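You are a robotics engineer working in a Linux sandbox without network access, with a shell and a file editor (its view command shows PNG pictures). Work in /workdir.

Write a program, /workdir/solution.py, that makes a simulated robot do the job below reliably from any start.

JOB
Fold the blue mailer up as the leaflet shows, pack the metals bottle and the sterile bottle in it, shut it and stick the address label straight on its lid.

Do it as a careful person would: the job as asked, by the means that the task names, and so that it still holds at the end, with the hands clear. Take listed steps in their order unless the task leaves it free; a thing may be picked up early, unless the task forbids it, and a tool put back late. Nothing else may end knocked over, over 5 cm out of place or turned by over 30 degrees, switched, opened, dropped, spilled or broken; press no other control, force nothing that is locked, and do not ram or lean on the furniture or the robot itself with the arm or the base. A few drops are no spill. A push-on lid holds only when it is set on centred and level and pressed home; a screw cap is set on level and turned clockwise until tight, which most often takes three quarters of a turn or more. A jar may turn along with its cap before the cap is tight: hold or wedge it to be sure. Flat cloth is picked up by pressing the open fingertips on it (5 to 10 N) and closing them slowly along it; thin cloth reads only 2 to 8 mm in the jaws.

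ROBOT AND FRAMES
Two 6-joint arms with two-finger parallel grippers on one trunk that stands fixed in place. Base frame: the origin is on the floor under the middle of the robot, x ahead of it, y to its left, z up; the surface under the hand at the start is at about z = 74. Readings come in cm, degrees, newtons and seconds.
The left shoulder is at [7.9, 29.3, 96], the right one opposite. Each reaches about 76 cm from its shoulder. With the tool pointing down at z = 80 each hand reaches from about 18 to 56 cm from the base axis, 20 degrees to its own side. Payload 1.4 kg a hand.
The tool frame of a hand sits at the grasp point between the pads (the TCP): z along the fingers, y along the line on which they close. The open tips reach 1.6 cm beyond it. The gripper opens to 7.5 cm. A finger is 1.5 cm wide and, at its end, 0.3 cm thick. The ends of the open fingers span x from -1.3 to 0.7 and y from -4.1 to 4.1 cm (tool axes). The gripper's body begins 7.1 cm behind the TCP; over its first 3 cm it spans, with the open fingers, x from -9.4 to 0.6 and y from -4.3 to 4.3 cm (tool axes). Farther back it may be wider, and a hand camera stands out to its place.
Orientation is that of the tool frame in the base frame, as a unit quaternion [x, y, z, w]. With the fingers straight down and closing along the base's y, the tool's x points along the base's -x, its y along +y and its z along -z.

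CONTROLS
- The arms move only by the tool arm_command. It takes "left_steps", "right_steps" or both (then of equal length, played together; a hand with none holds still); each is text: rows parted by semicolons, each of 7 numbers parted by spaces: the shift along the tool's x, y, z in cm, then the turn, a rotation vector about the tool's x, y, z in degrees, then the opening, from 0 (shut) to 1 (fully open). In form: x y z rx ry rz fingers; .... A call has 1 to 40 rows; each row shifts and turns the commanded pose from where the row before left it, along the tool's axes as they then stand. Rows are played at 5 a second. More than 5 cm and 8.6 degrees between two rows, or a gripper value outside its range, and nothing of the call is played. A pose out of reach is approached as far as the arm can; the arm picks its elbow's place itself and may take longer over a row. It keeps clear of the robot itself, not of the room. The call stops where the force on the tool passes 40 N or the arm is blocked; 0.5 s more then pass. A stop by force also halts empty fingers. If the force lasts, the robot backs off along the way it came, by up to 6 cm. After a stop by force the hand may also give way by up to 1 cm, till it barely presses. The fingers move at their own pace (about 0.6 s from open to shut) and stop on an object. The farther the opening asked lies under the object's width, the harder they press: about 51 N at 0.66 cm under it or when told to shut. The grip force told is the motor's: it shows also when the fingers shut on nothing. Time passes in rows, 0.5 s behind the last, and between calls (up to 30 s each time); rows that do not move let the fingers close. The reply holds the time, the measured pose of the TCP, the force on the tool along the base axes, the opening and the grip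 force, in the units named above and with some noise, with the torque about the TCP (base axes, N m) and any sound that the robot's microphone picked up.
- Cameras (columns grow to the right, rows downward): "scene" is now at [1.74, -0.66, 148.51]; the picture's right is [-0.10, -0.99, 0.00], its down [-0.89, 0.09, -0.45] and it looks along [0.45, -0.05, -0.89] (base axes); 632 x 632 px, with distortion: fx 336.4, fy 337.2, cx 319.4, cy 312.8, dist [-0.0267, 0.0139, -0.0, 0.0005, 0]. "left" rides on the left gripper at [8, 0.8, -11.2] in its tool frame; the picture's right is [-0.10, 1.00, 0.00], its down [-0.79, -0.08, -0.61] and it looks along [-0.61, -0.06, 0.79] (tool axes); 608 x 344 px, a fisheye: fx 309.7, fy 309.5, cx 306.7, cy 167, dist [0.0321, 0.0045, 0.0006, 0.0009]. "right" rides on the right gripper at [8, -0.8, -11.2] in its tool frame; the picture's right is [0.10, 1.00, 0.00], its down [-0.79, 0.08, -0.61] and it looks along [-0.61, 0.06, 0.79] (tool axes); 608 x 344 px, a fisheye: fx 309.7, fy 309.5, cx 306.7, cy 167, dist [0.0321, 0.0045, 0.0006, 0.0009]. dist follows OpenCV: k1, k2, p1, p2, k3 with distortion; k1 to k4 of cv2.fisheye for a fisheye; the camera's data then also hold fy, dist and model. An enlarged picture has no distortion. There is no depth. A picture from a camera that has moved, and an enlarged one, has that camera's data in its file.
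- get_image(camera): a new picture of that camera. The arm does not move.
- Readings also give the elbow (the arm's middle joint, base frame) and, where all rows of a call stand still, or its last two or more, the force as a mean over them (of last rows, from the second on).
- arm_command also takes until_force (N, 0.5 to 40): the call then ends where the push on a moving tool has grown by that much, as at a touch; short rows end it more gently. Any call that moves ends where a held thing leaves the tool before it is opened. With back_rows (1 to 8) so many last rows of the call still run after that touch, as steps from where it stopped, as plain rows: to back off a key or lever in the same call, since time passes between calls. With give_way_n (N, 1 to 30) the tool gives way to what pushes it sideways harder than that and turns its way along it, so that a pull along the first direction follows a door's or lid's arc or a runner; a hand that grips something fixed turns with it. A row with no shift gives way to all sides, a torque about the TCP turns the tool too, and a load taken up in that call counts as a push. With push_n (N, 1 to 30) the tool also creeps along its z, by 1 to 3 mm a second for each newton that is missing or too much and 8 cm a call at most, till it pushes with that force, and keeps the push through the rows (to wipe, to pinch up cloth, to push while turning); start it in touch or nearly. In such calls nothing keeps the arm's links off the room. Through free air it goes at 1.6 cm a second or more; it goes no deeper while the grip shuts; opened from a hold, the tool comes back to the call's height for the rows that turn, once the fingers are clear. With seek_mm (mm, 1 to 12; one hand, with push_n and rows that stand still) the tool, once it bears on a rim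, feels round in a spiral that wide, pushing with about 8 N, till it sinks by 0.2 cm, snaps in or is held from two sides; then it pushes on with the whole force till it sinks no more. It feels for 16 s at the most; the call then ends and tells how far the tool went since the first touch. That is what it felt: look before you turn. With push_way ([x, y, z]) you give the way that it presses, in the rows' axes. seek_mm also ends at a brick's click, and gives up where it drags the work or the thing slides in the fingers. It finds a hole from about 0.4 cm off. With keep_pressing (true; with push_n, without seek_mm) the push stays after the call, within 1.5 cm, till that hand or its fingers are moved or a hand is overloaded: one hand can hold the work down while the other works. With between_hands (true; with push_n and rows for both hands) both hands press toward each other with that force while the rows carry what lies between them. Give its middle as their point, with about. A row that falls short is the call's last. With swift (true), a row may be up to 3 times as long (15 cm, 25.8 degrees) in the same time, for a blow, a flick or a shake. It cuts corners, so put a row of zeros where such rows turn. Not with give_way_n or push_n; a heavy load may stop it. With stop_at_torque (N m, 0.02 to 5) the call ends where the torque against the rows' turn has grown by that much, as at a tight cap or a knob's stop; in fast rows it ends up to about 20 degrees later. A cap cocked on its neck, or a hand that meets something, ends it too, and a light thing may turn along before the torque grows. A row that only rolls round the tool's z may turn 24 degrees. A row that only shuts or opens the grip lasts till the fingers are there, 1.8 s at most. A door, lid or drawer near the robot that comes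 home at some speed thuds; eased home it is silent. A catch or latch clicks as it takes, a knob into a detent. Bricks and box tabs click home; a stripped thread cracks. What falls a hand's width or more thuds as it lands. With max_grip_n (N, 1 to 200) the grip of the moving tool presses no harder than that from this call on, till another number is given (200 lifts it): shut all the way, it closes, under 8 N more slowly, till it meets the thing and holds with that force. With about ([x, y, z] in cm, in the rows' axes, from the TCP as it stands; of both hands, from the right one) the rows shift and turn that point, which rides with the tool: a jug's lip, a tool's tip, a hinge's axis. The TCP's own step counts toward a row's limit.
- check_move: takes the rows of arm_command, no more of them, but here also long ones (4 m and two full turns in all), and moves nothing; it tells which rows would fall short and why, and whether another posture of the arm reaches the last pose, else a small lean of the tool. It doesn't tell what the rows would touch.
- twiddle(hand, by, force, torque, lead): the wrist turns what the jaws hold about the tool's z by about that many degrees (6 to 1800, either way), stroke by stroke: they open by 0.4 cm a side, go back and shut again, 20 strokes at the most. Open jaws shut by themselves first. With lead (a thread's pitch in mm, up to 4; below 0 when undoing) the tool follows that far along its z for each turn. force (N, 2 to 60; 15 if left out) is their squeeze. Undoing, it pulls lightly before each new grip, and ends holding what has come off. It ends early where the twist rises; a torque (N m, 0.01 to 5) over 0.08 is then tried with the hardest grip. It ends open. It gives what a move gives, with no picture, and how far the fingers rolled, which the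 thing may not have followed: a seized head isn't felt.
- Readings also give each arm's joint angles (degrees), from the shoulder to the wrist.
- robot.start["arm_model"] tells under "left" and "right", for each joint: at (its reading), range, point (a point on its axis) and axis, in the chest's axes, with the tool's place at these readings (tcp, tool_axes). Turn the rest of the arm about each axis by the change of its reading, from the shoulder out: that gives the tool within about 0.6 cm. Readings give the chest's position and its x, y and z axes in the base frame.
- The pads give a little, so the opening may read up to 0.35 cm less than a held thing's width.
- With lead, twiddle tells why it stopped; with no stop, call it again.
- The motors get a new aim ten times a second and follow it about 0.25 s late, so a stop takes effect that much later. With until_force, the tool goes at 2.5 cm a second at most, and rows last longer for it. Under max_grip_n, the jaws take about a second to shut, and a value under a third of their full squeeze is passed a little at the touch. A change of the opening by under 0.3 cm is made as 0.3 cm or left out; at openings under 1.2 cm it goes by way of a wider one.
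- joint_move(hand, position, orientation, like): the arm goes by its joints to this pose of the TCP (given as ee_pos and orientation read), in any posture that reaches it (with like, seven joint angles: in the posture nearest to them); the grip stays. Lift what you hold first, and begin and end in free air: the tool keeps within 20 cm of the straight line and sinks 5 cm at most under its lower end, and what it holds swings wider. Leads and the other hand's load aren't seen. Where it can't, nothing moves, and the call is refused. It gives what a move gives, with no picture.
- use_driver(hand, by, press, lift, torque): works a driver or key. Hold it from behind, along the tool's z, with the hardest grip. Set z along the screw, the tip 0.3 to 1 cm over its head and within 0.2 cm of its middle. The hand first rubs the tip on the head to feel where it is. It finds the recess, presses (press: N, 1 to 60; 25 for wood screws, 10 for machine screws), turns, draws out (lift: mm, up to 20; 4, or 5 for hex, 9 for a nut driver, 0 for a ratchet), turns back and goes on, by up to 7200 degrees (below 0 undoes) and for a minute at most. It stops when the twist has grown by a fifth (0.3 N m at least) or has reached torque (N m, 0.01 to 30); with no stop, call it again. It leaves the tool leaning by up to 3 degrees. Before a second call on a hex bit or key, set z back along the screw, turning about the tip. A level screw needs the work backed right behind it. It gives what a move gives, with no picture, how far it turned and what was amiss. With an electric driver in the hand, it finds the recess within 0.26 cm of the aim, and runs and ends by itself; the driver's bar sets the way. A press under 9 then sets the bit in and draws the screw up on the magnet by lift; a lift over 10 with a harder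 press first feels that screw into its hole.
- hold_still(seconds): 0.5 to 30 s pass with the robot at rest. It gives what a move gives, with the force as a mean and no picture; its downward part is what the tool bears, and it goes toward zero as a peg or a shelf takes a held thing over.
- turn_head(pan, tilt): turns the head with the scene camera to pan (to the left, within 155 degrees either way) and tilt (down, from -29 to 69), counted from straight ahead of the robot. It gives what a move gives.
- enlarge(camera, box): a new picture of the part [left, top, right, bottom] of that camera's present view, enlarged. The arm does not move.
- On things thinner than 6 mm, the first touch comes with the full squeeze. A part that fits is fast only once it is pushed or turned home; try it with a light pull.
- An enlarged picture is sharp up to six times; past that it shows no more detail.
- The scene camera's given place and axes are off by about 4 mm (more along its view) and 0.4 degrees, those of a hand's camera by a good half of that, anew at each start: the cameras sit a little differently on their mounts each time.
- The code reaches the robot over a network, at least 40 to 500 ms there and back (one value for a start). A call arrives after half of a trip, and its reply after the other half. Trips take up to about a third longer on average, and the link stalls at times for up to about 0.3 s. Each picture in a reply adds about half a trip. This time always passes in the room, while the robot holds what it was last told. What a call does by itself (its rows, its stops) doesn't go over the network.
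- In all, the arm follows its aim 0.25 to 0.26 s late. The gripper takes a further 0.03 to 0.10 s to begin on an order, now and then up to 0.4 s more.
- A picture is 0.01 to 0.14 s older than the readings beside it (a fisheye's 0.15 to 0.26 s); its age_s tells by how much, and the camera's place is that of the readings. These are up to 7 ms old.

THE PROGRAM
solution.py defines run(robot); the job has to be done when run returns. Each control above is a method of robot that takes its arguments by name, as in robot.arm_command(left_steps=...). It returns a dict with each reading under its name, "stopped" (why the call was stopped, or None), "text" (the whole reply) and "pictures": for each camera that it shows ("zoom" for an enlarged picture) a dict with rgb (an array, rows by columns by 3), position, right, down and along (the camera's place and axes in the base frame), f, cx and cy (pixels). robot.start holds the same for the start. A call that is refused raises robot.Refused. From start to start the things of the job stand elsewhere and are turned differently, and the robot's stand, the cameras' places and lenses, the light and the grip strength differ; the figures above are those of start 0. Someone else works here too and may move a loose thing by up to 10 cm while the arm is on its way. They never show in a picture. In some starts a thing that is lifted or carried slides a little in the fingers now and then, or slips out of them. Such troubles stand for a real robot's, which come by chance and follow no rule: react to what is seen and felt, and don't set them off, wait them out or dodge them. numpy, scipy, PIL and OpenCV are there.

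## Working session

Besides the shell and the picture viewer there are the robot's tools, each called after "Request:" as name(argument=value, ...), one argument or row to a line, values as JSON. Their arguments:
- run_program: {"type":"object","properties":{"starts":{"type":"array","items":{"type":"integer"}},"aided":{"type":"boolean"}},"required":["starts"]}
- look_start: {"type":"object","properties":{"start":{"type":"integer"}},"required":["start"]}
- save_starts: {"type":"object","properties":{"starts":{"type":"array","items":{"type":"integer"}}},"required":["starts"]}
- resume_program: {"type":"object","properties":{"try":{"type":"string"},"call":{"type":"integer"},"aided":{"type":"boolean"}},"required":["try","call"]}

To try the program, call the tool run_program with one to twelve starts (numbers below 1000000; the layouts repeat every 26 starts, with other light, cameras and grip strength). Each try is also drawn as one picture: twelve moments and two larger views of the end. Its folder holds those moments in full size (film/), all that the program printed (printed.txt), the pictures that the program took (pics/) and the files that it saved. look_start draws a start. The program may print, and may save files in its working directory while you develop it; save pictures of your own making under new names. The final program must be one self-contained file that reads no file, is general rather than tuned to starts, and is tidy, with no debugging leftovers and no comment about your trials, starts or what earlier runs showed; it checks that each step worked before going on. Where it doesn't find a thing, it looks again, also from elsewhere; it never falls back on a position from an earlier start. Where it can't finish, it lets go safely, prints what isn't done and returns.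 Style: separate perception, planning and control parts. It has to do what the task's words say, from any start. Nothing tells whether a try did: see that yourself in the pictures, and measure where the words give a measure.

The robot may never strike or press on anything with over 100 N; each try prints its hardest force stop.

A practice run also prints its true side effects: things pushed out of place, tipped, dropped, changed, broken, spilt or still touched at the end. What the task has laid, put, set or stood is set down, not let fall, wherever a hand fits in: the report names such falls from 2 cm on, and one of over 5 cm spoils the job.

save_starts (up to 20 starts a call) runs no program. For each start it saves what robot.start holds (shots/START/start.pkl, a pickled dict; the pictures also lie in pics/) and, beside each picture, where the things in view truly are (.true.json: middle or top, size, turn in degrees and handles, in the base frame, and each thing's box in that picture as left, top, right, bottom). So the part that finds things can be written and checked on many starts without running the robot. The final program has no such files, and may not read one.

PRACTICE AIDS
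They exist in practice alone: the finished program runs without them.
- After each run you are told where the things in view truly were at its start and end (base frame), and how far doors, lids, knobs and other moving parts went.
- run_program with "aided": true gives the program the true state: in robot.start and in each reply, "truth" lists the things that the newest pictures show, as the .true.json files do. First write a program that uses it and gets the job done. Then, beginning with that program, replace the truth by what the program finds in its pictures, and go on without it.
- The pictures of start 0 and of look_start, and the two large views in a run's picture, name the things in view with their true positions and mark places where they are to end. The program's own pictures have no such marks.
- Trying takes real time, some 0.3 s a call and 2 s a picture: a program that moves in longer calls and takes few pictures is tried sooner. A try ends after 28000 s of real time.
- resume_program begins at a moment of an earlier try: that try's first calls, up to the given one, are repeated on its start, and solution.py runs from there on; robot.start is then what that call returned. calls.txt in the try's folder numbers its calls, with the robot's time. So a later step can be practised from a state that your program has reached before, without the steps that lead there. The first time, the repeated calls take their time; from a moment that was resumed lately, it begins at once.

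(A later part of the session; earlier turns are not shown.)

```bash
cd /workdir; cat p/50_job.py
```

```text
# ======================================================================================================
# The job
# ======================================================================================================

BOTTLES = tuple(CAP_CHANNEL)
HEAD_TILT = 62
TUCK_REST = 58


def both(parts, value):
    return {f'{hand} {part}': value for hand in HANDS for part in parts}


class Job:
    """The steps in their order. Each is checked with the cameras, and tried again if it didn't work."""

    def __init__(self, body):
        self.body, self.scene = body, Scene(body)
        self.hands, self.bench = Hands(body, self.scene), self.scene.bench
        self.chains = {hand: arm.chain for hand, arm in body.arms.items()}

    @property
    def mailer(self):
        return self.scene.mailer

    @property
    def angles(self):
        return self.scene.mailer.angles

    def expect(self, angles):
        self.scene.mailer = self.mailer.folded(angles)

    def steps(self):
        return {'finding the things': self.survey,
                'laying the blank square': self.lay_out,
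                'checking the arms against the blank': self.calibrate,
                'raising the front and back walls': self.raise_walls,
                'turning the ears in': self.fold_ears,
                'rolling the side walls': self.roll_sides,
                'folding the wings and the tuck flap': self.fold_lid_flaps,
                'packing the bottles': self.pack,
                'shutting the lid': self.shut,
                'sticking the label on': self.stick_label}

    def run(self):
        left = self.steps()
        try:
            for name, step in self.steps().items():
                step()
                del left[name]
        except Trouble as trouble:
            print(f'Stopped because {trouble}. Not done: {", ".join(left)}.')
            self.hands.withdraw()
        with contextlib.suppress(Trouble):
            self.hands.park()

    # ---- What the steps share ----

    def insist(self, fault, work, look, done, passable=None, tries=4):
        """Works and looks till the work is done; after the last try a passable result will do."""
        for _ in range(tries):
            if done():
                return
            try:
                work()
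            except Trouble:
                self.hands.withdraw()
            look()
        if not (passable or done)():
            raise Trouble(fault)

    def look(self, ranges=None, guesses=({},)):
        self.hands.rest()
        if self.scene.look(ranges, guesses) < 0.85:
            self.hands.park()
            turn = 60 if self.angles['front'] > 65 else 180
            self.scene.mailer = self.scene.finder(self.body.overview()).search(self.mailer, 25, turn)
            if self.scene.look(ranges, guesses) < 0.7:
                raise Trouble('the mailer does not look as it should')

    def find(self, *names):
        """Looks for things; for those that aren't seen at once, again with the head turned and the arms elsewhere."""
        for out, pan in ((8, 0), (0, 14), (10, -14)):
            self.hands.park(out)
            view = self.body.turn_head(pan, HEAD_TILT)
            names = [name for name in names if not self.scene.find(view, name)]
            if not names:
                break
        if pan:
            self.body.turn_head(0, HEAD_TILT)
        if names:
            raise Trouble(f'the {names[0]} is not to be seen')

    def hand_for(self, thing):
        return 'left' if thing.origin[1] > self.mailer.origin[1] else 'right'

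    def set_aside(self, name, card, suits):
        bottle, others = self.bench.bottles[name], self.bench.balls(name)
        hand = self.hand_for(bottle)
        plan = plan_carry(self.chains[hand], hand, bottle, spots_aside(hand, bottle, self.bench, others, card, suits),
                          ASIDE_LEANS, np.vstack([others, card_balls(self.mailer, 0.6)]))
        if not plan:
            raise Trouble(f'the {name} is out of reach')
        self.hands.carry(name, plan)

    def clear_away(self, path, needs):
        """Sets aside the bottles that are in the way of the mailer on a path, or of the hands' aims."""
        card = np.vstack([pose.cloud()[::3] for pose in path])

        def clear(bottle):
            return not in_the_way(self.chains, bottle, card, needs)

        for name in [name for name, bottle in self.bench.bottles.items() if not is_inside(self.mailer, bottle)]:
            self.insist(f'the {name} is in the way', lambda: self.set_aside(name, card, clear), lambda: self.find(name),
                        lambda: clear(self.bench.bottles[name]), lambda: True, tries=2)

    def make_room(self, needs, hands=HANDS, from_edge=6.0, ample=9.0):
        """Moves the mailer and the bottles as a step needs it, and gives the hand that suits the step best.

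        Needs gives the aims of the step for a mailer and a leading hand.
        """
        start = self.mailer
        square = start.moved(*start.origin[:2], FACING) if abs(wrap(start.yaw - FACING)) > 6 else start
        places = {hand: best_place(self.chains, square, self.bench, needs(square, hand), from_edge, ample) for hand in hands}
        hand = min(hands, key=lambda each: places[each][1])
        goal = places[hand][0]
        path = straight_path(start, goal.world(MIDDLE), wrap(goal.yaw - start.yaw))
        self.clear_away(path, needs(goal, hand))
        if np.abs(goal.pose - start.pose).max() > 1:
            if self.angles['lid'] > 20 and min(self.angles[f'{each} outer'] for each in HANDS) > 80:
                self.hands.shift(path)
            elif self.angles['front'] > 65:
                self.hands.tow(towing_hand(self.chains, path, self.bench.balls()), path)
            else:
                self.hands.slide(sliding_stroke(path), path, 10)
            self.look()
        return hand

    # ---- Getting ready ----

    def survey(self):
        self.hands.park()
        self.scene.survey_bench(self.body.turn_head(0, HEAD_TILT))
        self.find('mailer', 'label', *BOTTLES)

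    def lay_out(self):
        """Turns the blank's front wall to the robot, which takes a fingertip of each hand."""
        goal = best_place(self.chains, Mailer(40, 4, FACING), self.bench, {}, FRONT_ON_TABLE)[0]

        def work():
            slip = np.clip(0.4 * wrap(FACING - self.mailer.yaw), -12, 12)
            path = turning_path(self.mailer, goal.moved(*goal.origin[:2], FACING + slip), self.bench)
            stroke = turning_stroke(self.chains, path, self.bench)
            self.clear_away(path, stroke)
            self.hands.slide(stroke, path, 9)

        def within(turn, shift):
            return lambda: abs(wrap(self.mailer.yaw - FACING)) < turn and np.linalg.norm(self.mailer.origin - goal.origin) < shift

        self.insist('the blank does not turn', work, self.look, within(7, 5), within(20, 12), tries=10)

    def calibrate(self):
        """Finds the head camera's error, and each arm's from its camera's pictures of the flat blank."""
        self.hands.park()
        self.scene.look()
        self.scene.calibrate_head()
        for hand in HANDS:
            misfits = []
            self.insist(f'the {hand} camera does not find the blank', lambda: misfits.append(self.hands.calibrate(hand)),
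                        lambda: (self.hands.park(), self.scene.look()), lambda: min(misfits, default=9) < 1.0,
                        lambda: bool(misfits), tries=3)

    # ---- Folding ----

    def prise(self, flap, creases, hands, tops, enough, least, from_edge=6.0):
        """Lifts a flat flap till its creases keep so much of a bend that a finger gets under it."""
        tops = itertools.chain(tops, itertools.repeat(tops[-1]))

        def work():
            top = next(tops)
            hand = self.make_room(lambda mailer, each: Prising(mailer, each, flap).needs(top), hands, from_edge)
            self.hands.prise(Prising(self.mailer, hand, flap), top)

        def lifted(angle):
            return lambda: sum(self.angles[name] for name in creases) >= angle

        self.insist(f'the {creases[0]} flap does not come up', work, lambda: self.look(dict.fromkeys(creases, (0, 36))),
                    lifted(enough), lifted(least), tries=6)

    def fold_wall(self, fold, enough, least, ear_angle=None):
        """Pushes the front or the back wall round; past upright its ears meet the side flaps and bend outward."""
        name, ears = fold.panel, [f'{fold.panel} ear']

        def work():
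            hand = self.make_room(fold.needs)
            other, excess = OTHER[hand], 0.0
            if name == 'front' and self.angles[name] < 30:
                excess = self.hands.touch_off(hand, self.mailer.aim((SIDE[hand] * 5.5, -2, 0), attitude(hand, *fold.keys[0][3:]), 0), CARD)
                self.hands.rest([hand])
            self.hands.pin({other: fold.pin(self.mailer, other)}, fold.force, OPEN_APPROACH)
            self.hands.push_round(fold, hand, excess)
            self.expect({name: max(rest_after(fold.keys[-1][0]), self.angles[name])} | (both(ears, ear_angle) if ear_angle else {}))
            self.hands.rest([hand])
            self.hands.unpin([other], OPEN_APPROACH)

        ranges = {name: (0, 110)} | both(ears, (-60, 30)) | ({'lid': (-18, 30)} | both(['wing'], (-18, 42)) if name == 'back' else {})
        self.insist(f'the {name} wall does not stay up', work, lambda: self.look(ranges),
                    lambda: self.angles[name] >= enough, lambda: self.angles[name] >= least)

    def raise_walls(self):
        self.prise('front', ['front'], HANDS, (25, 37), 13, 9, FRONT_ON_TABLE)
        if self.angles['back'] + self.angles['base'] < 14:
            hand = self.make_room(lambda mailer, each: {each: Prising(mailer, each, 'back ear').needs(34)[each]
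                                                        + Prising(mailer, each, 'back').needs(49)[each]})
            self.prise('back ear', [f'{hand} back ear'], [hand], (36, 42), 9, 6)
            self.prise('back', ['back', 'base'], [hand], (49,), 14, 10)
        self.fold_wall(BACK_UP, 38, 30)
        self.fold_wall(FRONT_OVER, 83, 76, -36)
        self.fold_wall(BACK_OVER, 83, 76, -25)

    def fold_ears(self):
        for hand in HANDS:
            self.fold_ears_of(hand)

    def fold_ears_of(self, hand):
        other, ears = OTHER[hand], {fold.name(hand): fold for fold in (BACK_EAR, FRONT_EAR)}

        def below(angle):
            return [name for name in ears if self.angles[name] < angle]

        def needs(mailer, _):
            return {hand: [aim for name in below(72) for aim in ears[name].needs(mailer, hand)[hand]], other: [base_pin(mailer, other)]}

        def work():
            self.make_room(needs, [hand])
            self.hands.pin({other: base_pin(self.mailer, other)}, 24)
            for name in below(72):
                self.hands.push_round(ears[name], hand)
                self.expect({name: 82})
            self.hands.unpin([other])

        ranges = dict.fromkeys(ears, (-30, 102)) | dict.fromkeys(('front', 'back'), (70, 100))
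        self.insist(f'the {hand} ears do not stay in', work, lambda: self.look(ranges), lambda: not below(72), lambda: not below(55))

    def roll_sides(self):
        """A wing that is bent forward only lets the side flap pass while the back wall still leans back."""
        for hand in sorted(HANDS, key=lambda hand: -self.angles[f'{hand} wing']):
            self.roll_side(hand)

    def roll_side(self, hand):
        """A side wall is locked when both its tabs have clicked and it stays upright."""
        creases = [f'{hand} {part}' for part in ('inner', 'top', 'outer')]
        locked, sprung, flat = (dict(zip(creases, angles)) for angles in ((90, 90, 90), (70, 30, 50), (0, 0, 0)))
        locked |= dict.fromkeys(('front', 'back', f'{hand} front ear', f'{hand} back ear'), 90)

        def clicked():
            return self.body.clicks >= 2

        def upright():
            return self.angles[creases[2]] > 80

        def work():
            self.make_room(lambda mailer, _: SideWall(mailer, hand).needs(), [hand])
            wall = SideWall(self.mailer, hand)
            self.body.clicks *= upright()
            self.hands.raise_side(wall)
            self.hands.lock_side(wall, clicked)

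        def look():
            self.look({creases[2]: (0, 96)}, [locked, sprung, flat])
            if upright() and clicked():
                self.expect(locked)
            elif self.angles[creases[2]] > 30:
                self.expect(dict(zip(creases, (60, 40))))

        self.insist(f'the {hand} wall does not lock', work, look, lambda: clicked() and upright(), tries=5)
        self.scene.locked |= set(locked)

    def fold_lid_flaps(self):
        """One hand holds the lid while the other folds; the jaws get the firmer hold over the flatter wing."""
        wings = {hand: f'{hand} wing' for hand in HANDS}

        def work():
            more_bent = [hand for hand in HANDS if self.angles[wings[hand]] > self.angles[wings[OTHER[hand]]] - 8]
            hand = self.make_room(lid_flap_needs, more_bent)
            other, hands = OTHER[hand], self.hands
            flat = self.angles[wings[other]] < 30
            if flat:
                hands.hold_lid(other)
            else:
                hands.take_front_wall(hand)
                hands.pinch_wing(other)
                hands.leave_front_wall(hand)
            if self.angles['tuck'] < 35:
                hands.push_round(TUCK, hand)
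                self.expect({'tuck': TUCK_REST})
            hands.pinch_wing(hand)
            if flat:
                hands.let_go_of_lid(other)
                hands.pinch_wing(other)
            for each in (other, hand):
                hands.let_go_of_wing(each)
            self.expect(both(['wing'], 103))

        def folded(wing):
            return lambda: min(self.angles[name] for name in wings.values()) >= wing and self.angles['tuck'] >= 35

        def look():
            self.look({'lid': (-18, 30)} | both(['wing'], (-30, 110)), [{'tuck': TUCK_REST}, {'tuck': 5}])
            self.hands.look_from_side()

        self.insist("the lid's flaps do not stay in", work, look, folded(85), folded(75))
        self.scene.locked |= set(wings.values())

    # ---- Packing, shutting and labelling ----

    def laying_grip(self):
        hand = self.hand_for(self.bench.feeder)
        return LabelGrip(hand, label_grip(self.chains[hand], hand, self.bench.feeder).heading, 22)

    def make_room_to_finish(self):
        """Puts the mailer where it can stay for the last three steps, and gives the hand that shuts it best."""
        laying, packing = self.laying_grip(), {self.hand_for(bottle) for bottle in self.bench.bottles.values()}

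        def needs(mailer, hand):
            steps = Shutting(mailer, hand).needs(), laying_needs(mailer, laying)
            return {each: [aim for step in steps for aim in step[each]] + packing_needs(mailer, each) * (each in packing) for each in HANDS}

        return self.make_room(needs, ample=17)

    def pack(self):
        self.find(*BOTTLES)
        self.make_room_to_finish()
        for name in sorted(BOTTLES, key=lambda name: np.linalg.norm(self.bench.bottles[name].origin - self.mailer.origin)):
            self.insist(f'the {name} is not in the mailer', lambda: self.pack_bottle(name), lambda: (self.find(*BOTTLES), self.scene.look({'lid': (-18, 30)})),
                        lambda: is_inside(self.mailer, self.bench.bottles[name]), tries=5)
        self.bench.bottles.clear()

    def pack_bottle(self, name):
        """Sets a bottle in the mailer; one that lies so that no grip serves for this is first laid down elsewhere."""
        hand, others = self.hand_for(self.bench.bottles[name]), self.bench.loose(name)
        slot = max((-SIDE[hand] * SLOT, SIDE[hand] * SLOT), key=lambda u: min(6, distance([self.mailer.world((u, 0, 1.5))], others)))
        balls = np.vstack([self.bench.balls(name), card_balls(self.mailer, 0.6)])

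        def packing(bottle):
            return plan_carry(self.chains[hand], hand, bottle, spots_inside(self.mailer, hand, slot), PACKING_LEANS, balls)

        plan = packing(self.bench.bottles[name])
        if plan:
            self.hands.carry(name, plan)
        else:
            self.set_aside(name, self.mailer.cloud(), packing)

    def shut(self):
        shut, hand = {'lid': 90, 'tuck': 90} | both(['wing'], 92), self.make_room_to_finish

        def look(*guesses):
            self.look({'lid': (-18, 90)}, [{}, *guesses])
            self.hands.look_from_side()

        def lid(angle):
            return lambda: self.angles['lid'] >= angle

        self.hands.look_from_side()
        self.insist('the lid does not bend', lambda: self.hands.bend_lid(hand()), lambda: look({'lid': 32}), lid(24), lid(12), tries=3)
        self.insist('the lid does not stay shut', lambda: self.hands.shut(hand()), lambda: look(shut, {'lid': 48}), lid(83))
        self.expect(shut)

    def stick_label(self):
        self.find('label')
        laying, taken = self.laying_grip(), []
        hand = laying.hand

        def take():
            self.make_room(lambda mailer, _: laying_needs(mailer, laying), [hand])
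            self.hands.take_label(label_grip(self.chains[hand], hand, self.bench.feeder))
            self.hands.travel(hand, laying.laying(label_place(self.mailer))[0])
            if not self.scene.label_near(self.bench.feeder, FEEDER_TOP):
                taken.append(hand)

        self.insist('the label does not come off its feeder', take, lambda: taken or (self.find('label'), self.look()), lambda: taken)
        if self.scene.has_moved():
            self.look()
        self.hands.lay_label(laying)
        self.hands.rest([hand])
        self.hands.rub_label(OTHER[hand])
        self.look()
        label = self.scene.label_near(label_place(self.mailer), LID_TOP)
        if not label or abs(wrap(label.yaw - self.mailer.yaw)) > 8:
            raise Trouble('the label is not seen straight on the lid')


def run(robot):
    Job(Body(robot)).run()
```

```bash
cd /workdir; cat p/45_scene.py p/48_hands.py
```

```text
class Scene:
    """What the cameras have told of the mailer and of the things round it."""

    def __init__(self, body):
        self.body, self.mailer, self.bench = body, Mailer(42, 0, FACING), Bench()
        self.other_blue, self.locked = np.zeros((0, 3)), set()

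    def finder(self, view):
        return MailerFinder(view, self.other_blue)

    def close_up(self):
        cloud = self.mailer.cloud()
        return self.body.zoom((cloud.min(0) + cloud.max(0)) / 2, 27)

    def look(self, ranges=None, guesses=({},)):
        """Brings the mailer up to date; ranges gives the angles that creases may have, and guesses their likely ones."""
        finder, guesses = self.finder(self.close_up()), [self.mailer.folded(angles) for angles in guesses]
        if 5 < self.mailer.angles['base'] + self.mailer.angles['back'] < 35:
            guesses = [guess.resting_on(name) for guess in guesses for name in ('base', 'back')]
        self.mailer, overlap = max((finder.fit(guess, ranges or {}, self.locked) for guess in guesses), key=lambda fit: fit[1])
        return overlap

    def label_near(self, guess, height, slope=0.0):
        return fit_label(self.body.zoom(guess.world(height * Z), 12), guess, height, slope)

    def has_moved(self):
        return self.finder(self.close_up()).stray(self.mailer) > 0.1

    def check_unmoved(self):
        if self.has_moved():
            raise Trouble('the mailer is no longer where it was')

    def find(self, view, name):
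        """Looks for a thing in a wide view, and then closely at each place where it may be; tells whether it was found."""
        if name == 'mailer':
            self.mailer = self.finder(view).search(self.mailer, 35, 180)
            return self.look() > 0.85
        if name == 'label':
            fits = (self.label_near(guess, FEEDER_TOP) for guess in spot_labels(view, self.bench.edge))
        else:
            fits = (fit_bottle(self.body.zoom(guess.origin, 12), name, guess) for guess in spot_bottles(view, name))
        found = next(filter(None, itertools.islice(fits, 3)), None)
        if found and name == 'label':
            self.bench.feeder = found
        elif found:
            self.bench.bottles[name] = found
        return bool(found)

    def survey_bench(self, view):
        self.bench.edge = table_edge(view)
        self.bench.leaflet, self.other_blue = find_leaflet(view)

    def calibrate_head(self):
        view = self.close_up()
        self.body.head_error = fit_head(view, self.mailer)
        view.pose = view.corrected(self.body.head_error)
        self.mailer = self.finder(view).refine(self.mailer, {})


class Hands:
    """The moves that the job is made of. Each begins and ends in free air, unless it takes hold of something."""

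    def __init__(self, body, scene):
        self.body, self.scene, self.arms = body, scene, body.arms

    # ---- Free air ----

    def travel(self, hand, aim, carrying=None, grip=Body.FULL_GRIP):
        """A move round whatever is in the way; carrying names a bottle that is in the hand."""
        arm, other = self.arms[hand], self.arms[OTHER[hand]]
        balls = np.vstack([card_balls(self.scene.mailer, 0.6), self.scene.bench.balls(carrying)])
        aim = within_reach(arm.chain, aim.with_gap(arm.aim.gap) if aim.gap is None else aim)
        route, _ = Surroundings(arm.chain, hand, other.chain, other.aim, balls).route(arm.aim.but(), aim, 4.5 if carrying else 2.5)
        self.body.move({hand: route}, speed=2 if carrying else 3.5, turn=5 if carrying else 7.5, grip=grip,
                       free=not carrying, holding=bool(carrying))

    def go(self, aims):
        for hand, aim in aims.items():
            if np.linalg.norm(self.arms[hand].aim.tip - aim.tip) > 3:
                self.travel(hand, aim)

    def rest(self, hands=HANDS):
        self.go({hand: rest_aim(hand, self.scene.mailer) for hand in hands})

    def park(self, out=0.0):
        self.go({hand: park_aim(hand, out) for hand in HANDS})

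    def withdraw(self):
        """Stops pushing, lets go and backs off along the fingers, after a move that went wrong."""
        low = {hand: arm.actual.but(gap=arm.aim.gap) for hand, arm in self.arms.items() if arm.aim.tip[2] < TABLE + 16}
        with contextlib.suppress(Trouble):
            self.body.move(low, rows=4)
        for hand in low:
            with contextlib.suppress(Trouble):
                loose = self.arms[hand].actual.but(gap=min(JAW, self.arms[hand].gap + 1.5))
                self.body.move({hand: loose}, rows=5)
                self.body.move({hand: loose.but(3 * Z - 4 * loose.axes[:, 2])}, speed=1)

    def let_go(self, hand, gap):
        """Eases the grip and the push together and then opens the jaws; gives the aim at which the hand is left."""
        arm = self.arms[hand]
        held, loose = arm.aim, arm.actual.but(gap=gap)
        easing = [held.toward(loose, part).with_gap(arm.gap - 0.33) for part in (0.25, 0.5, 0.7, 0.85)]
        self.body.move({hand: easing + [loose] * 4}, rows=1)
        return arm.aim

    def calibrate(self, hand):
        """Learns an arm's errors from its camera's pictures of the flat blank; gives their misfit in pixels."""
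        arm, blank, sightings = self.arms[hand], self.scene.mailer, []
        for aim in sighting_aims(arm.chain, hand, blank, self.scene.bench.balls()):
            self.travel(hand, aim)
            sighting = Sighting(self.body.hand_view(hand), arm)
            if sighting.match(blank, arm.errors):
                sightings.append(sighting)
        self.scene.check_unmoved()
        if len(sightings) < 5:
            raise Trouble('too few pictures show the blank')
        errors, misfits = fit_arm(blank, sightings)
        arm.believe(errors)
        return np.mean(misfits)

    # ---- Pressing and sliding ----

    def press(self, aims, force):
        """Stands fingertips, which are just over their aims, on the card and keeps them pressing."""
        self.body.move({hand: [aim, aim.but(push=-force * Z)] for hand, aim in aims.items()}, speed=0.5)
        for _ in range(2):
            self.body.move({hand: self.arms[hand].actual.but(gap=aim.gap, push=-force * Z) for hand, aim in aims.items()}, rows=2)

    def pin(self, aims, force, approach=PIN_APPROACH):
        """Holds the mailer down at each hand's aim; approach gives the shifts that lead there."""
        ways = {hand: shifted(self.scene.mailer, hand, aim, approach) for hand, aim in aims.items()}
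        for hand, way in ways.items():
            self.travel(hand, way[0])
        self.scene.check_unmoved()
        self.body.move({hand: way[1:] for hand, way in ways.items()}, free=True)
        self.press(aims, force)
        self.scene.mailer = self.scene.mailer.resting_on('base')

    def unpin(self, hands, approach=PIN_APPROACH):
        here = {hand: self.arms[hand].actual.but(gap=self.arms[hand].aim.gap) for hand in hands}
        self.body.move({hand: shifted(self.scene.mailer, hand, here[hand], [(0, 0, 0), *approach[::-1]]) for hand in hands})

    def slide(self, stroke, path, force):
        """Drags the mailer along a path, as far as the stroke goes, with fingertips that press on it."""
        self.pin({hand: aims[0] for hand, aims in stroke.items()}, force)
        lifts = {hand: (self.arms[hand].aim.tip - aims[0].tip) * Z for hand, aims in stroke.items()}
        self.body.move({hand: dragging([aim.but(lifts[hand]) for aim in aims], force) for hand, aims in stroke.items()}, rows=3)
        self.scene.mailer = path[min(map(len, stroke.values())) - 1].resting_on('base')
        self.unpin(stroke)

    def take_front_wall(self, hand):
        aim = on_front_wall(self.scene.mailer, hand, 4.5)
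        self.travel(hand, aim.but(6 * Z))
        self.scene.check_unmoved()
        self.body.move({hand: aim}, free=True)
        self.body.move({hand: aim.with_gap(0)}, rows=5)
        self.scene.mailer = self.scene.mailer.resting_on('base')

    def leave_front_wall(self, hand):
        here = self.arms[hand].actual
        self.body.move({hand: [here.but(gap=0), here.but(gap=4.5)]}, rows=4)
        self.body.move({hand: here.but(7 * Z, gap=4.5)})

    def tow(self, hand, path):
        """Takes the mailer along a path by its front wall."""
        self.take_front_wall(hand)
        aims = [on_front_wall(pose, hand) for pose in path]
        self.body.move({hand: [aim.but(0.4 * Z) for aim in aims] + aims[-1:]}, speed=1, turn=3)
        self.scene.mailer = path[-1].resting_on('base')
        self.leave_front_wall(hand)

    def shift(self, path):
        """Takes the folded box along a path between the two hands."""
        for hand in HANDS:
            self.travel(hand, at_side_wall(path[0], hand, 3).but(5 * Z))
        self.scene.check_unmoved()
        self.body.move({hand: at_side_wall(path[0], hand, 2) for hand in HANDS}, free=True)
        self.body.move({hand: [at_side_wall(path[0], hand)] + [at_side_wall(pose, hand, 0, 4) for pose in path] for hand in HANDS}, rows=3)
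        self.scene.mailer = path[-1]
        self.body.move({hand: [at_side_wall(path[-1], hand, off) for off in (0, 3)] for hand in HANDS}, rows=4)

    def touch_off(self, hand, aim, height=0.0):
        """How much too high the fingertips are read, as felt on a surface of that height under an aim."""
        low = aim.but(Z * (TABLE + height + standoff(aim.axes, Z) - aim.tip[2]))
        self.travel(hand, low.but(6 * Z))
        self.body.move({hand: low.but(1.2 * Z)}, free=True)
        self.body.move({hand: [low, low.but(-0.4 * Z, push=-3 * Z)]}, speed=0.4)
        excess = self.arms[hand].actual.tip[2] - low.tip[2]
        self.body.move({hand: low.but((excess + 1) * Z)}, speed=0.4)
        return excess

    # ---- Folding ----

    def prise(self, plan, top):
        """Lifts the edge of a flat flap by tilting the hand so far."""
        hand, move, press = plan.hand, self.body.move, plan.press
        snug, rest = plan.span - 0.9, 0.45 * top
        self.travel(hand, plan.aim(-1, 0.6, 8))
        self.scene.check_unmoved()
        move({hand: plan.aim(-1, 0.6, 1)}, free=True)
        move({hand: [plan.aim(-1, 0.6), plan.aim(-1, 0.6, 0, 8, None, 0.4)]}, speed=0.3)
        pinching = ([plan.aim(-1, 0, 0, 8, snug, 0.4)] * 3
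                    + [plan.aim(-1, 0, 0, force, snug, 3 / force) for force in np.linspace(8, press, 4)])
        tilting = ([plan.aim(-1, -0.3, 0, press, plan.shut, 3 / press)] * 2
                   + [plan.aim(tilt, -0.3, 0, press, plan.shut, max(0, 0.1 - tilt / 20)) for tilt in range(1, top + 1, 3)])
        easing = ([plan.aim(tilt, -0.3, 0, press, plan.shut, 0) for tilt in np.arange(top - 2, rest, -3)]
                  + [plan.aim(rest, -0.3, 0, press / 2, plan.shut, 0)])
        move({hand: pinching}, rows=1, grip=plan.grip)
        with contextlib.suppress(Stopped):
            move({hand: tilting}, rows=1, grip=plan.grip)
        move({hand: easing}, rows=1, grip=plan.grip)
        wide = min(JAW, self.arms[hand].gap + 1.4)
        move({hand: plan.aim(rest, -0.3, 0, 0, wide)}, rows=4)
        move({hand: [plan.aim(rest, -0.3, 2, 0, wide), plan.aim(10, 0, 8, 0, wide)]})

    def push_round(self, fold, hand, excess=0.0):
        """Pushes a panel round its crease; the mailer has to be held."""
        mailer = self.scene.mailer
        before, forth, back, after = fold.in_reach(self.arms[hand].chain, mailer, hand).aims(mailer, hand)
        self.travel(hand, before[0])
        self.body.move({hand: [aim.but(excess * Z) for aim in before[1:]]}, free=True)
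        relaxed = self.body.follow(hand, [aim.but(excess * Z, push=aim.push) for aim in forth], fold.lead, fold.braced, speed=fold.speed)
        self.body.move({hand: back + after} | relaxed, speed=1.3)

    def raise_side(self, wall):
        """Rolls a side wall over its ears, and keeps it between the jaws."""
        hand, other, move, mailer = wall.hand, OTHER[wall.hand], self.body.move, wall.mailer
        arm, wedge, roll, holding = self.arms[hand], wall.wedge(), wall.roll(), on_front_wall(mailer, other).but(push=-10 * Z)
        self.take_front_wall(other)
        if mailer.angles[hand + ' outer'] < 30:
            self.travel(hand, wedge[0].but(5 * Z))
            move({hand: wedge[0]}, free=True)
            move({other: on_front_wall(mailer, other, 0, wall.TILT).but(0.3 * Z)}, turn=2)
            move({hand: wedge[1]}, speed=1.2)
            move({other: holding}, turn=2)
            self.body.follow(hand, wedge[2:], lead=2, speed=1)
        else:
            self.travel(hand, shifted(mailer, hand, roll[0], [(3, 0, 2)])[0])
            move({hand: roll[0], other: holding})
        for aim in roll[1:-1]:
            move({hand: aim}, speed=0.65, grip=25, trimmed=aim is not roll[1])
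            arm.take_up_lag(0.6)
        if arm.actual.tip[2] > arm.aim.tip[2] + 1.5:
            raise Trouble('the side wall does not go round')
        self.leave_front_wall(other)
        self.rest([other])
        move({hand: roll[-1]}, speed=0.65, grip=25, trimmed=True)
        move({hand: roll[-1].with_gap(0)}, rows=5, trimmed=True)
        if not 0.3 < arm.gap < 2:
            raise Trouble('the side wall does not fold double')
        if arm.gap > 1:
            move({hand: wall.rocked(10, 30)}, rows=6)

    def lock_side(self, wall, clicked):
        """Leans the jaws in, farther and farther, till the tabs of the wall between them have clicked."""
        hand, move = wall.hand, self.body.move
        for fresh_grips in (2, 1, 0):
            move({hand: wall.rocked(0)}, rows=5)
            for lean in (-12, -17, -22, -27, -32):
                if not clicked():
                    move({hand: wall.rocked(lean, -150)}, rows=6)
            loose = self.let_go(hand, 3.4)
            if clicked() or not fresh_grips:
                break
            move({hand: [wall.rocked(0).but(gap=gap) for gap in (2.2, 0)]}, rows=6, grip=25)
        move({hand: loose.but(-8 * loose.axes[:, 2])})

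    def hold_lid(self, hand):
        """Takes the standing lid between the jaws, reaching over a wing that is still flat."""
        mailer = self.scene.mailer
        self.travel(hand, beside_lid(mailer, hand))
        self.scene.check_unmoved()
        self.body.move({hand: [astride_lid(mailer, hand, out, 3, 6) for out in (0.5, -2.2)]}, free=True)
        self.body.move({hand: astride_lid(mailer, hand, -2.2, 0, 0)}, rows=6)

    def let_go_of_lid(self, hand):
        self.body.move({hand: astride_lid(self.scene.mailer, hand, -2.2, 3, 6)}, rows=5)
        self.body.move({hand: beside_lid(self.scene.mailer, hand)})

    def pinch_wing(self, hand):
        """Takes a wing round its crease and holds it to the lid; the mailer has to be held till then.

        If the jaws shut on the lid alone, the finger went too wide round the wing; if on nothing, it stayed behind the lid.
        """
        arm, mailer = self.arms[hand], self.scene.mailer
        for _ in range(3):
            aims = wing_wrap(mailer, hand)
            self.travel(hand, shifted(mailer, hand, aims[0], [(3, 0.5, 4)])[0])
            self.body.move({hand: aims[0]}, free=True)
            relaxed = self.body.follow(hand, aims, lead=4, braced=True, speed=1.2)
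            self.body.move({hand: astride_lid(mailer, hand, -2.2, 0.2, 0)} | relaxed, rows=7)
            if arm.gap > 1.6 * CARD:
                return
            too_wide = arm.gap > 0.3 * CARD
            if too_wide:
                self.let_go_of_lid(hand)
            else:
                self.body.move({hand: shifted(mailer, hand, arm.aim, [(0, 1.5, 0), (7, 2, 2)])})
            mailer = mailer.moved(*mailer.world((0.7 if too_wide else -0.7) * Y)[:2], mailer.yaw)
        raise Trouble('the wing slips off the finger')

    def let_go_of_wing(self, hand):
        aims = [aim.but(push=aim.push / 2) for aim in wing_wrap(self.scene.mailer, hand, 1.6)[:-7:-1]]
        self.body.move({hand: aims[0]}, rows=6)
        self.body.move({hand: aims + shifted(self.scene.mailer, hand, aims[-1], [(2, 0, 0)])}, speed=0.4)
        self.body.move({hand: shifted(self.scene.mailer, hand, aims[-1], [(6, 0, 4)])}, speed=1.2)

    def look_from_side(self):
        """Brings the angles of the lid and the tuck flap up to date with a hand's camera."""
        mailer = self.scene.mailer
        hand = max(HANDS, key=lambda each: room(self.arms[each].chain, side_view(mailer, each)))
        self.travel(hand, side_view(mailer, hand))
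        self.scene.mailer = fit_lid(self.body.hand_view(hand), mailer)

    def bend_lid(self, hand):
        (far, near), forth, back = Shutting(self.scene.mailer, hand).bending()
        self.travel(hand, far)
        self.scene.check_unmoved()
        self.body.move({hand: near}, free=True)
        self.body.follow(hand, forth, speed=0.8)
        self.body.move({hand: back}, speed=1)

    def shut(self, hand):
        """Shuts the lid; the tuck flap's spring pushes the mailer back against the other hand."""
        other, mailer, move = OTHER[hand], self.scene.mailer, self.body.move
        stop = backstop(mailer, other)
        self.pin({other: stop}, 16, BACKSTOP_APPROACH)
        play = (self.arms[other].actual.tip - stop.tip) @ mailer.axes[:, 1]
        plan = Shutting(mailer.moved(*mailer.world(play * Y)[:2], mailer.yaw), hand)
        far, near = plan.approach()
        self.travel(hand, far)
        move({hand: near}, free=True)
        for aims in plan.leading():
            self.body.reach(hand, aims, speed=0.8)
        for aim in plan.pressing():
            move({hand: aim}, speed=0.5)
        loose = self.arms[hand].actual.but(gap=JAW)
        move({hand: [loose, loose.but(3 * Z)]}, speed=0.5)
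        move({hand: loose.but(14 * Z)})
        self.unpin([other], BACKSTOP_APPROACH)

    # ---- Bottles ----

    BOTTLE_GRIP = 18

    def carry(self, name, plan):
        """Takes a bottle where the hand's camera sees it and sets it down at the plan's goal.

        It is put back if the mailer has been moved meanwhile, or if it lands on something.
        """
        hand, bottles = plan.hand, self.scene.bench.bottles
        move = functools.partial(self.body.move, grip=self.BOTTLE_GRIP, holding=True)
        self.travel(hand, plan.taking(bottles[name])[0])
        seen = fit_bottle(self.body.hand_view(hand), name, bottles[name], 3, 20)
        if not seen:
            raise Trouble(f'the {name} is no longer where it was')
        _, over, down = plan.taking(seen)
        move({hand: [over, down]}, speed=1)
        move({hand: down.with_gap(0)}, rows=7)
        if not BOTTLE - 0.6 < self.arms[hand].gap < BOTTLE + 0.5:
            raise Trouble(f'the {name} was not gripped')
        back = [down.but(height * Z, gap=0) for height in LOWERING]
        move({hand: back[0]}, speed=1)
        for way, bottles[name] in ((plan.setting(), plan.goal), (back, seen)):
            self.travel(hand, way[0], name, self.BOTTLE_GRIP)
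            if way is not back and self.scene.has_moved():
                continue
            move({hand: way[1:-1]}, speed=1.2)
            move({hand: way[-1].but(push=-2 * Z)}, speed=0.4)
            if way is back or self.arms[hand].actual.tip[2] < way[-1].tip[2] + 1.4:
                break
            move({hand: way[-2::-1]}, speed=1.2)
        loose = self.arms[hand].actual.but(0.1 * Z, gap=BOTTLE + 1.2)
        self.body.move({hand: loose}, rows=4)
        self.body.move({hand: [loose.but(-5 * loose.axes[:, 2]), loose.but(Z - 11 * loose.axes[:, 2])]}, speed=1.2)

    # ---- Label ----

    def take_label(self, grip):
        hand, move, bench = grip.hand, self.body.move, self.scene.bench
        self.travel(hand, grip.taking(bench.feeder)[0].but(4 * Z))
        seen = fit_label(self.body.hand_view(hand), bench.feeder, FEEDER_TOP, turn=10)
        if not seen:
            raise Trouble('the label is no longer where it was')
        before, under, closing, held = grip.taking(seen)
        move({hand: before}, free=True)
        move({hand: under}, speed=0.6)
        move({hand: [closing, held]}, rows=5)
        move({hand: grip.peeling(seen)}, speed=0.5)

    def line_up_label(self, grip):
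        """Holds the label over its place; gives that place as the hand has to aim at it."""
        place = aimed = label_place(self.scene.mailer)
        expected, height, slope = grip.hovering(place)
        for _ in range(2):
            self.body.move({grip.hand: grip.laying(aimed)[0]}, speed=0.6)
            seen = self.scene.label_near(expected, height, slope)
            if seen:
                aside = seen.local(expected.origin)[0]
                aimed = Frame(*aimed.world(aside * X)[:2], aimed.yaw + wrap(expected.yaw - seen.yaw))
        return aimed

    def lay_label(self, grip):
        """Lays the held label on the lid; the other hand holds it there while the fingers come off its glue."""
        hand, other, move, mailer = grip.hand, OTHER[grip.hand], self.body.move, self.scene.mailer
        self.go({hand: grip.laying(label_place(mailer))[0]})
        place = self.line_up_label(grip)
        laying = grip.laying(place)
        move({hand: laying[:2]}, speed=0.6)
        move({hand: laying[2:]}, speed=0.4)
        self.pin({other: on_label(mailer, other, 1.6)}, 14, LABEL_APPROACH)
        loose, clear, lifted = grip.leaving(place)
        move({hand: loose}, rows=6)
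        move({hand: clear}, speed=0.3)
        move({hand: lifted})

    def rub_label(self, hand):
        """Presses the label on, place by place, with a hand that already stands on it."""
        for v in (3.2, 0, -1.6, -3.2):
            here, aim = self.arms[hand].aim, on_label(self.scene.mailer, hand, v)
            self.body.move({hand: [here.but(), here.but(1.8 * Z), aim.but(1.8 * Z), aim] + [aim.but(push=-8 * Z)] * 2}, speed=0.6)
        self.unpin([hand], LABEL_APPROACH)
```

View /workdir/runs/127_start107/film.png

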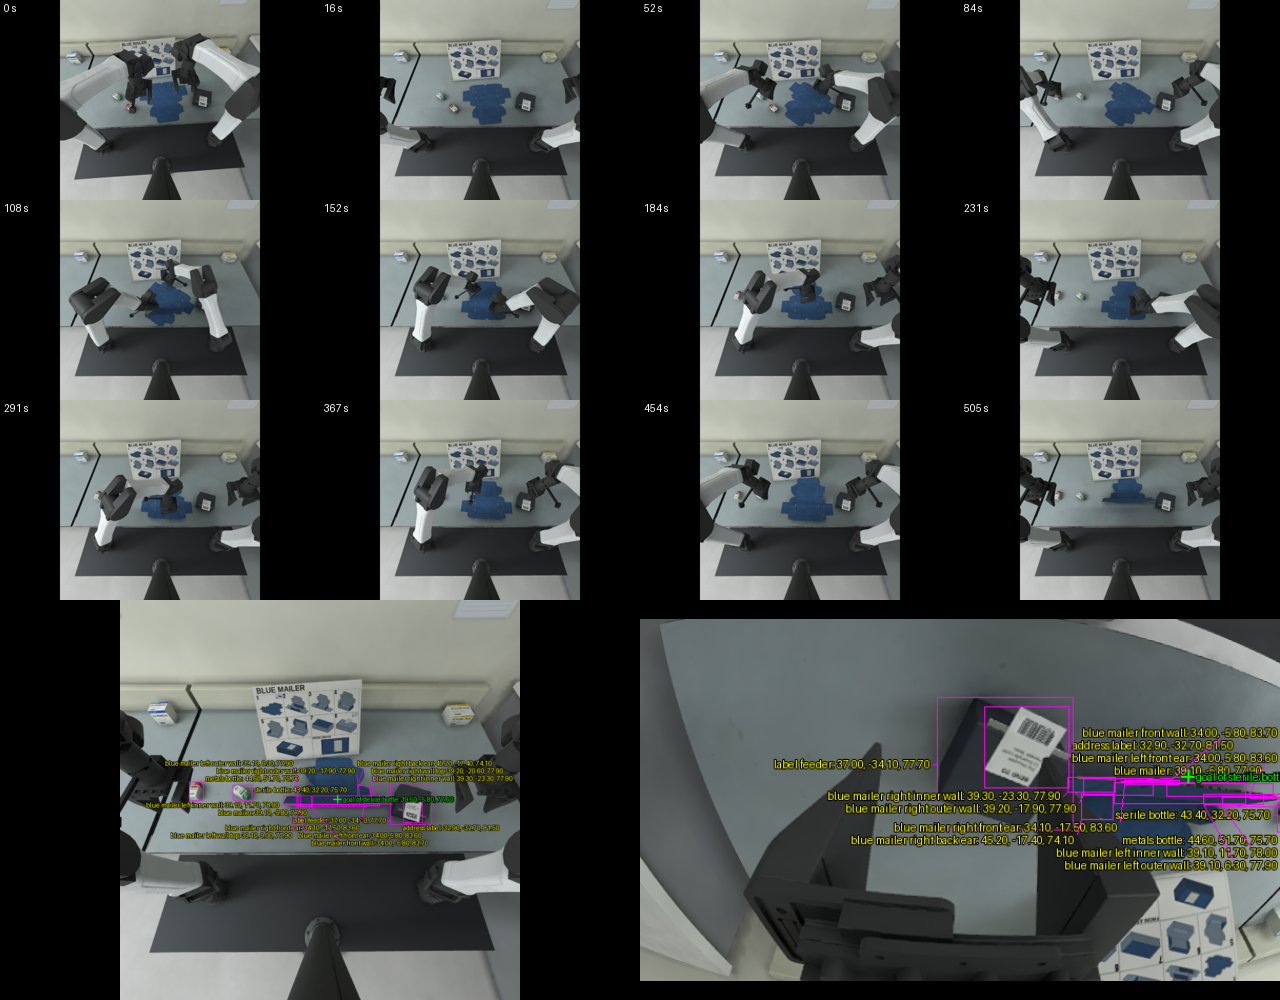

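```bash
cd /workdir; cat dj.sh; grep -n "^ *2[12][0-9] " runs/127_start107/log.txt | cut -c1-230 | head -30; ls runs/127_start107/pics | tail -22
```

```text
#!/bin/bash
# dj.sh run_startN from to [creases regex]: single calls with the aims (b.joints)
sed 's/  */ /g; s/\[ /[/g; s/\. / /g; s/\.\]/]/g; s/ \]/]/g; s/-0\b\([^.]\)/0\1/g' runs/$1/log.txt | python3 -c "
import sys,re
keep=re.compile('${4:-XXX}'); on=False
for l in sys.stdin:
    m=re.match(r' (\d+) [LR|]',l)
    if m:
        on=$2<=int(m[1])<=$3
        if on: print('\n'+re.sub('${5:-XXX}'+r'\[.*?F\[.*?\] ','',' '.join(w for w in l.split() if not re.match(r'\w+=',w) or (keep.match(w) and '?' not in w))),end='')
    elif on and l.startswith(' aim'): print(' ~'+re.match(r' aim (\[.*?\])',l)[1],end='')
print()"
329:   210  L[-17.9  13.2   6.2]0.0/37 <55 F[ 1. -7.  2.] R[ 0.7 -2.3  1. ]4.4/0 <36 F[-2.  1. 20.] | [ 0.3 -0.6] 0 back=54 front=11 LBE=22 LW=20 LT=4? lid=-6?
332:   211  R[ 0.7 -2.3  1. ]4.4/0 <36 F[-1.  1. 19.] | [ 0.3 -0.6] 0 back=54 front=11 LBE=22 LW=20? LT=4?
334:   212  R[ 4.9 -3.6 11.8]4.5/0 <36 F[-2.  0. -4.] | [ 0.3 -0.5] 0 back=54 front=11 LBE=22? LW=20? LT=4?
336:   213  | [ 0.3 -0.5] 0 back=54? front=11? LBE=22 LW=20
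339:   215  R[-0.1 -3.8 10.5]1.9/0 <0 F[ 4. -3. -1.] | [ 0.1 -0.1] -1 back=54 front=11 LBE=22 LW=20
341:   217  R[ 0.1 -0.5  1.5]1.9/0 <-7 F[ 2. -2.  3.] | [ 0.1 -0.1] -1 back=54 front=11 LBE=22 LW=20?
343:   218  R[-0.3 -0.2  0.8]1.9/0 <-7 F[-1.  1.  6.] | [ 0.1 -0.1] -1 back=54 front=11 LBE=22 LW=20?
345:   219  R[-0.2 -0.2  0.8]1.9/0 <-7 F[ 2. -1.  3.] | [ 0.1 -0.1] -1 back=54 front=11 LBE=22 LW=20?
347:   220  R[-0.2 -0.2  0.8]1.9/0 <-7 F[-2.  1.  6.] | [ 0.1 -0.1] -1 back=54 front=11 LBE=22 LW=20?
349:   221  R[ 1.5 11.3  1.1]1.9/0 <-2 F[ 3. -4.  1.] | [0.8 4.5] 2 back=45 front=11 LBE=22 LW=19
351:   222  R[ 0.2 -1.7 12.6]1.9/0 <-0 F[ 1.  1. -2.] | [ 0.  -4.9] 2 back=45 front=11 LBE=22 LW=19?
354:   223  | [ 0.  -4.9] 2 back=45? front=11? LBE=22 LW=19?
358:   226  | [-2.8 -5.2] -21 back=45 front=11 LBE=22? LW=19?
360:   227  | [-2.8 -5.2] -21 back=45? front=11 LBE=22? LW=19?
209_zoom.json
209_zoom.png
219_zoom.json
219_zoom.png
221_zoom.json
221_zoom.png
250_zoom.json
250_zoom.png
252_zoom.json
252_zoom.png
262_zoom.json
262_zoom.png
265_scene.json
265_scene.png
266_zoom.json
266_zoom.png
269_zoom.json
269_zoom.png
272_scene.json
272_scene.png
273_zoom.json
273_zoom.png
```

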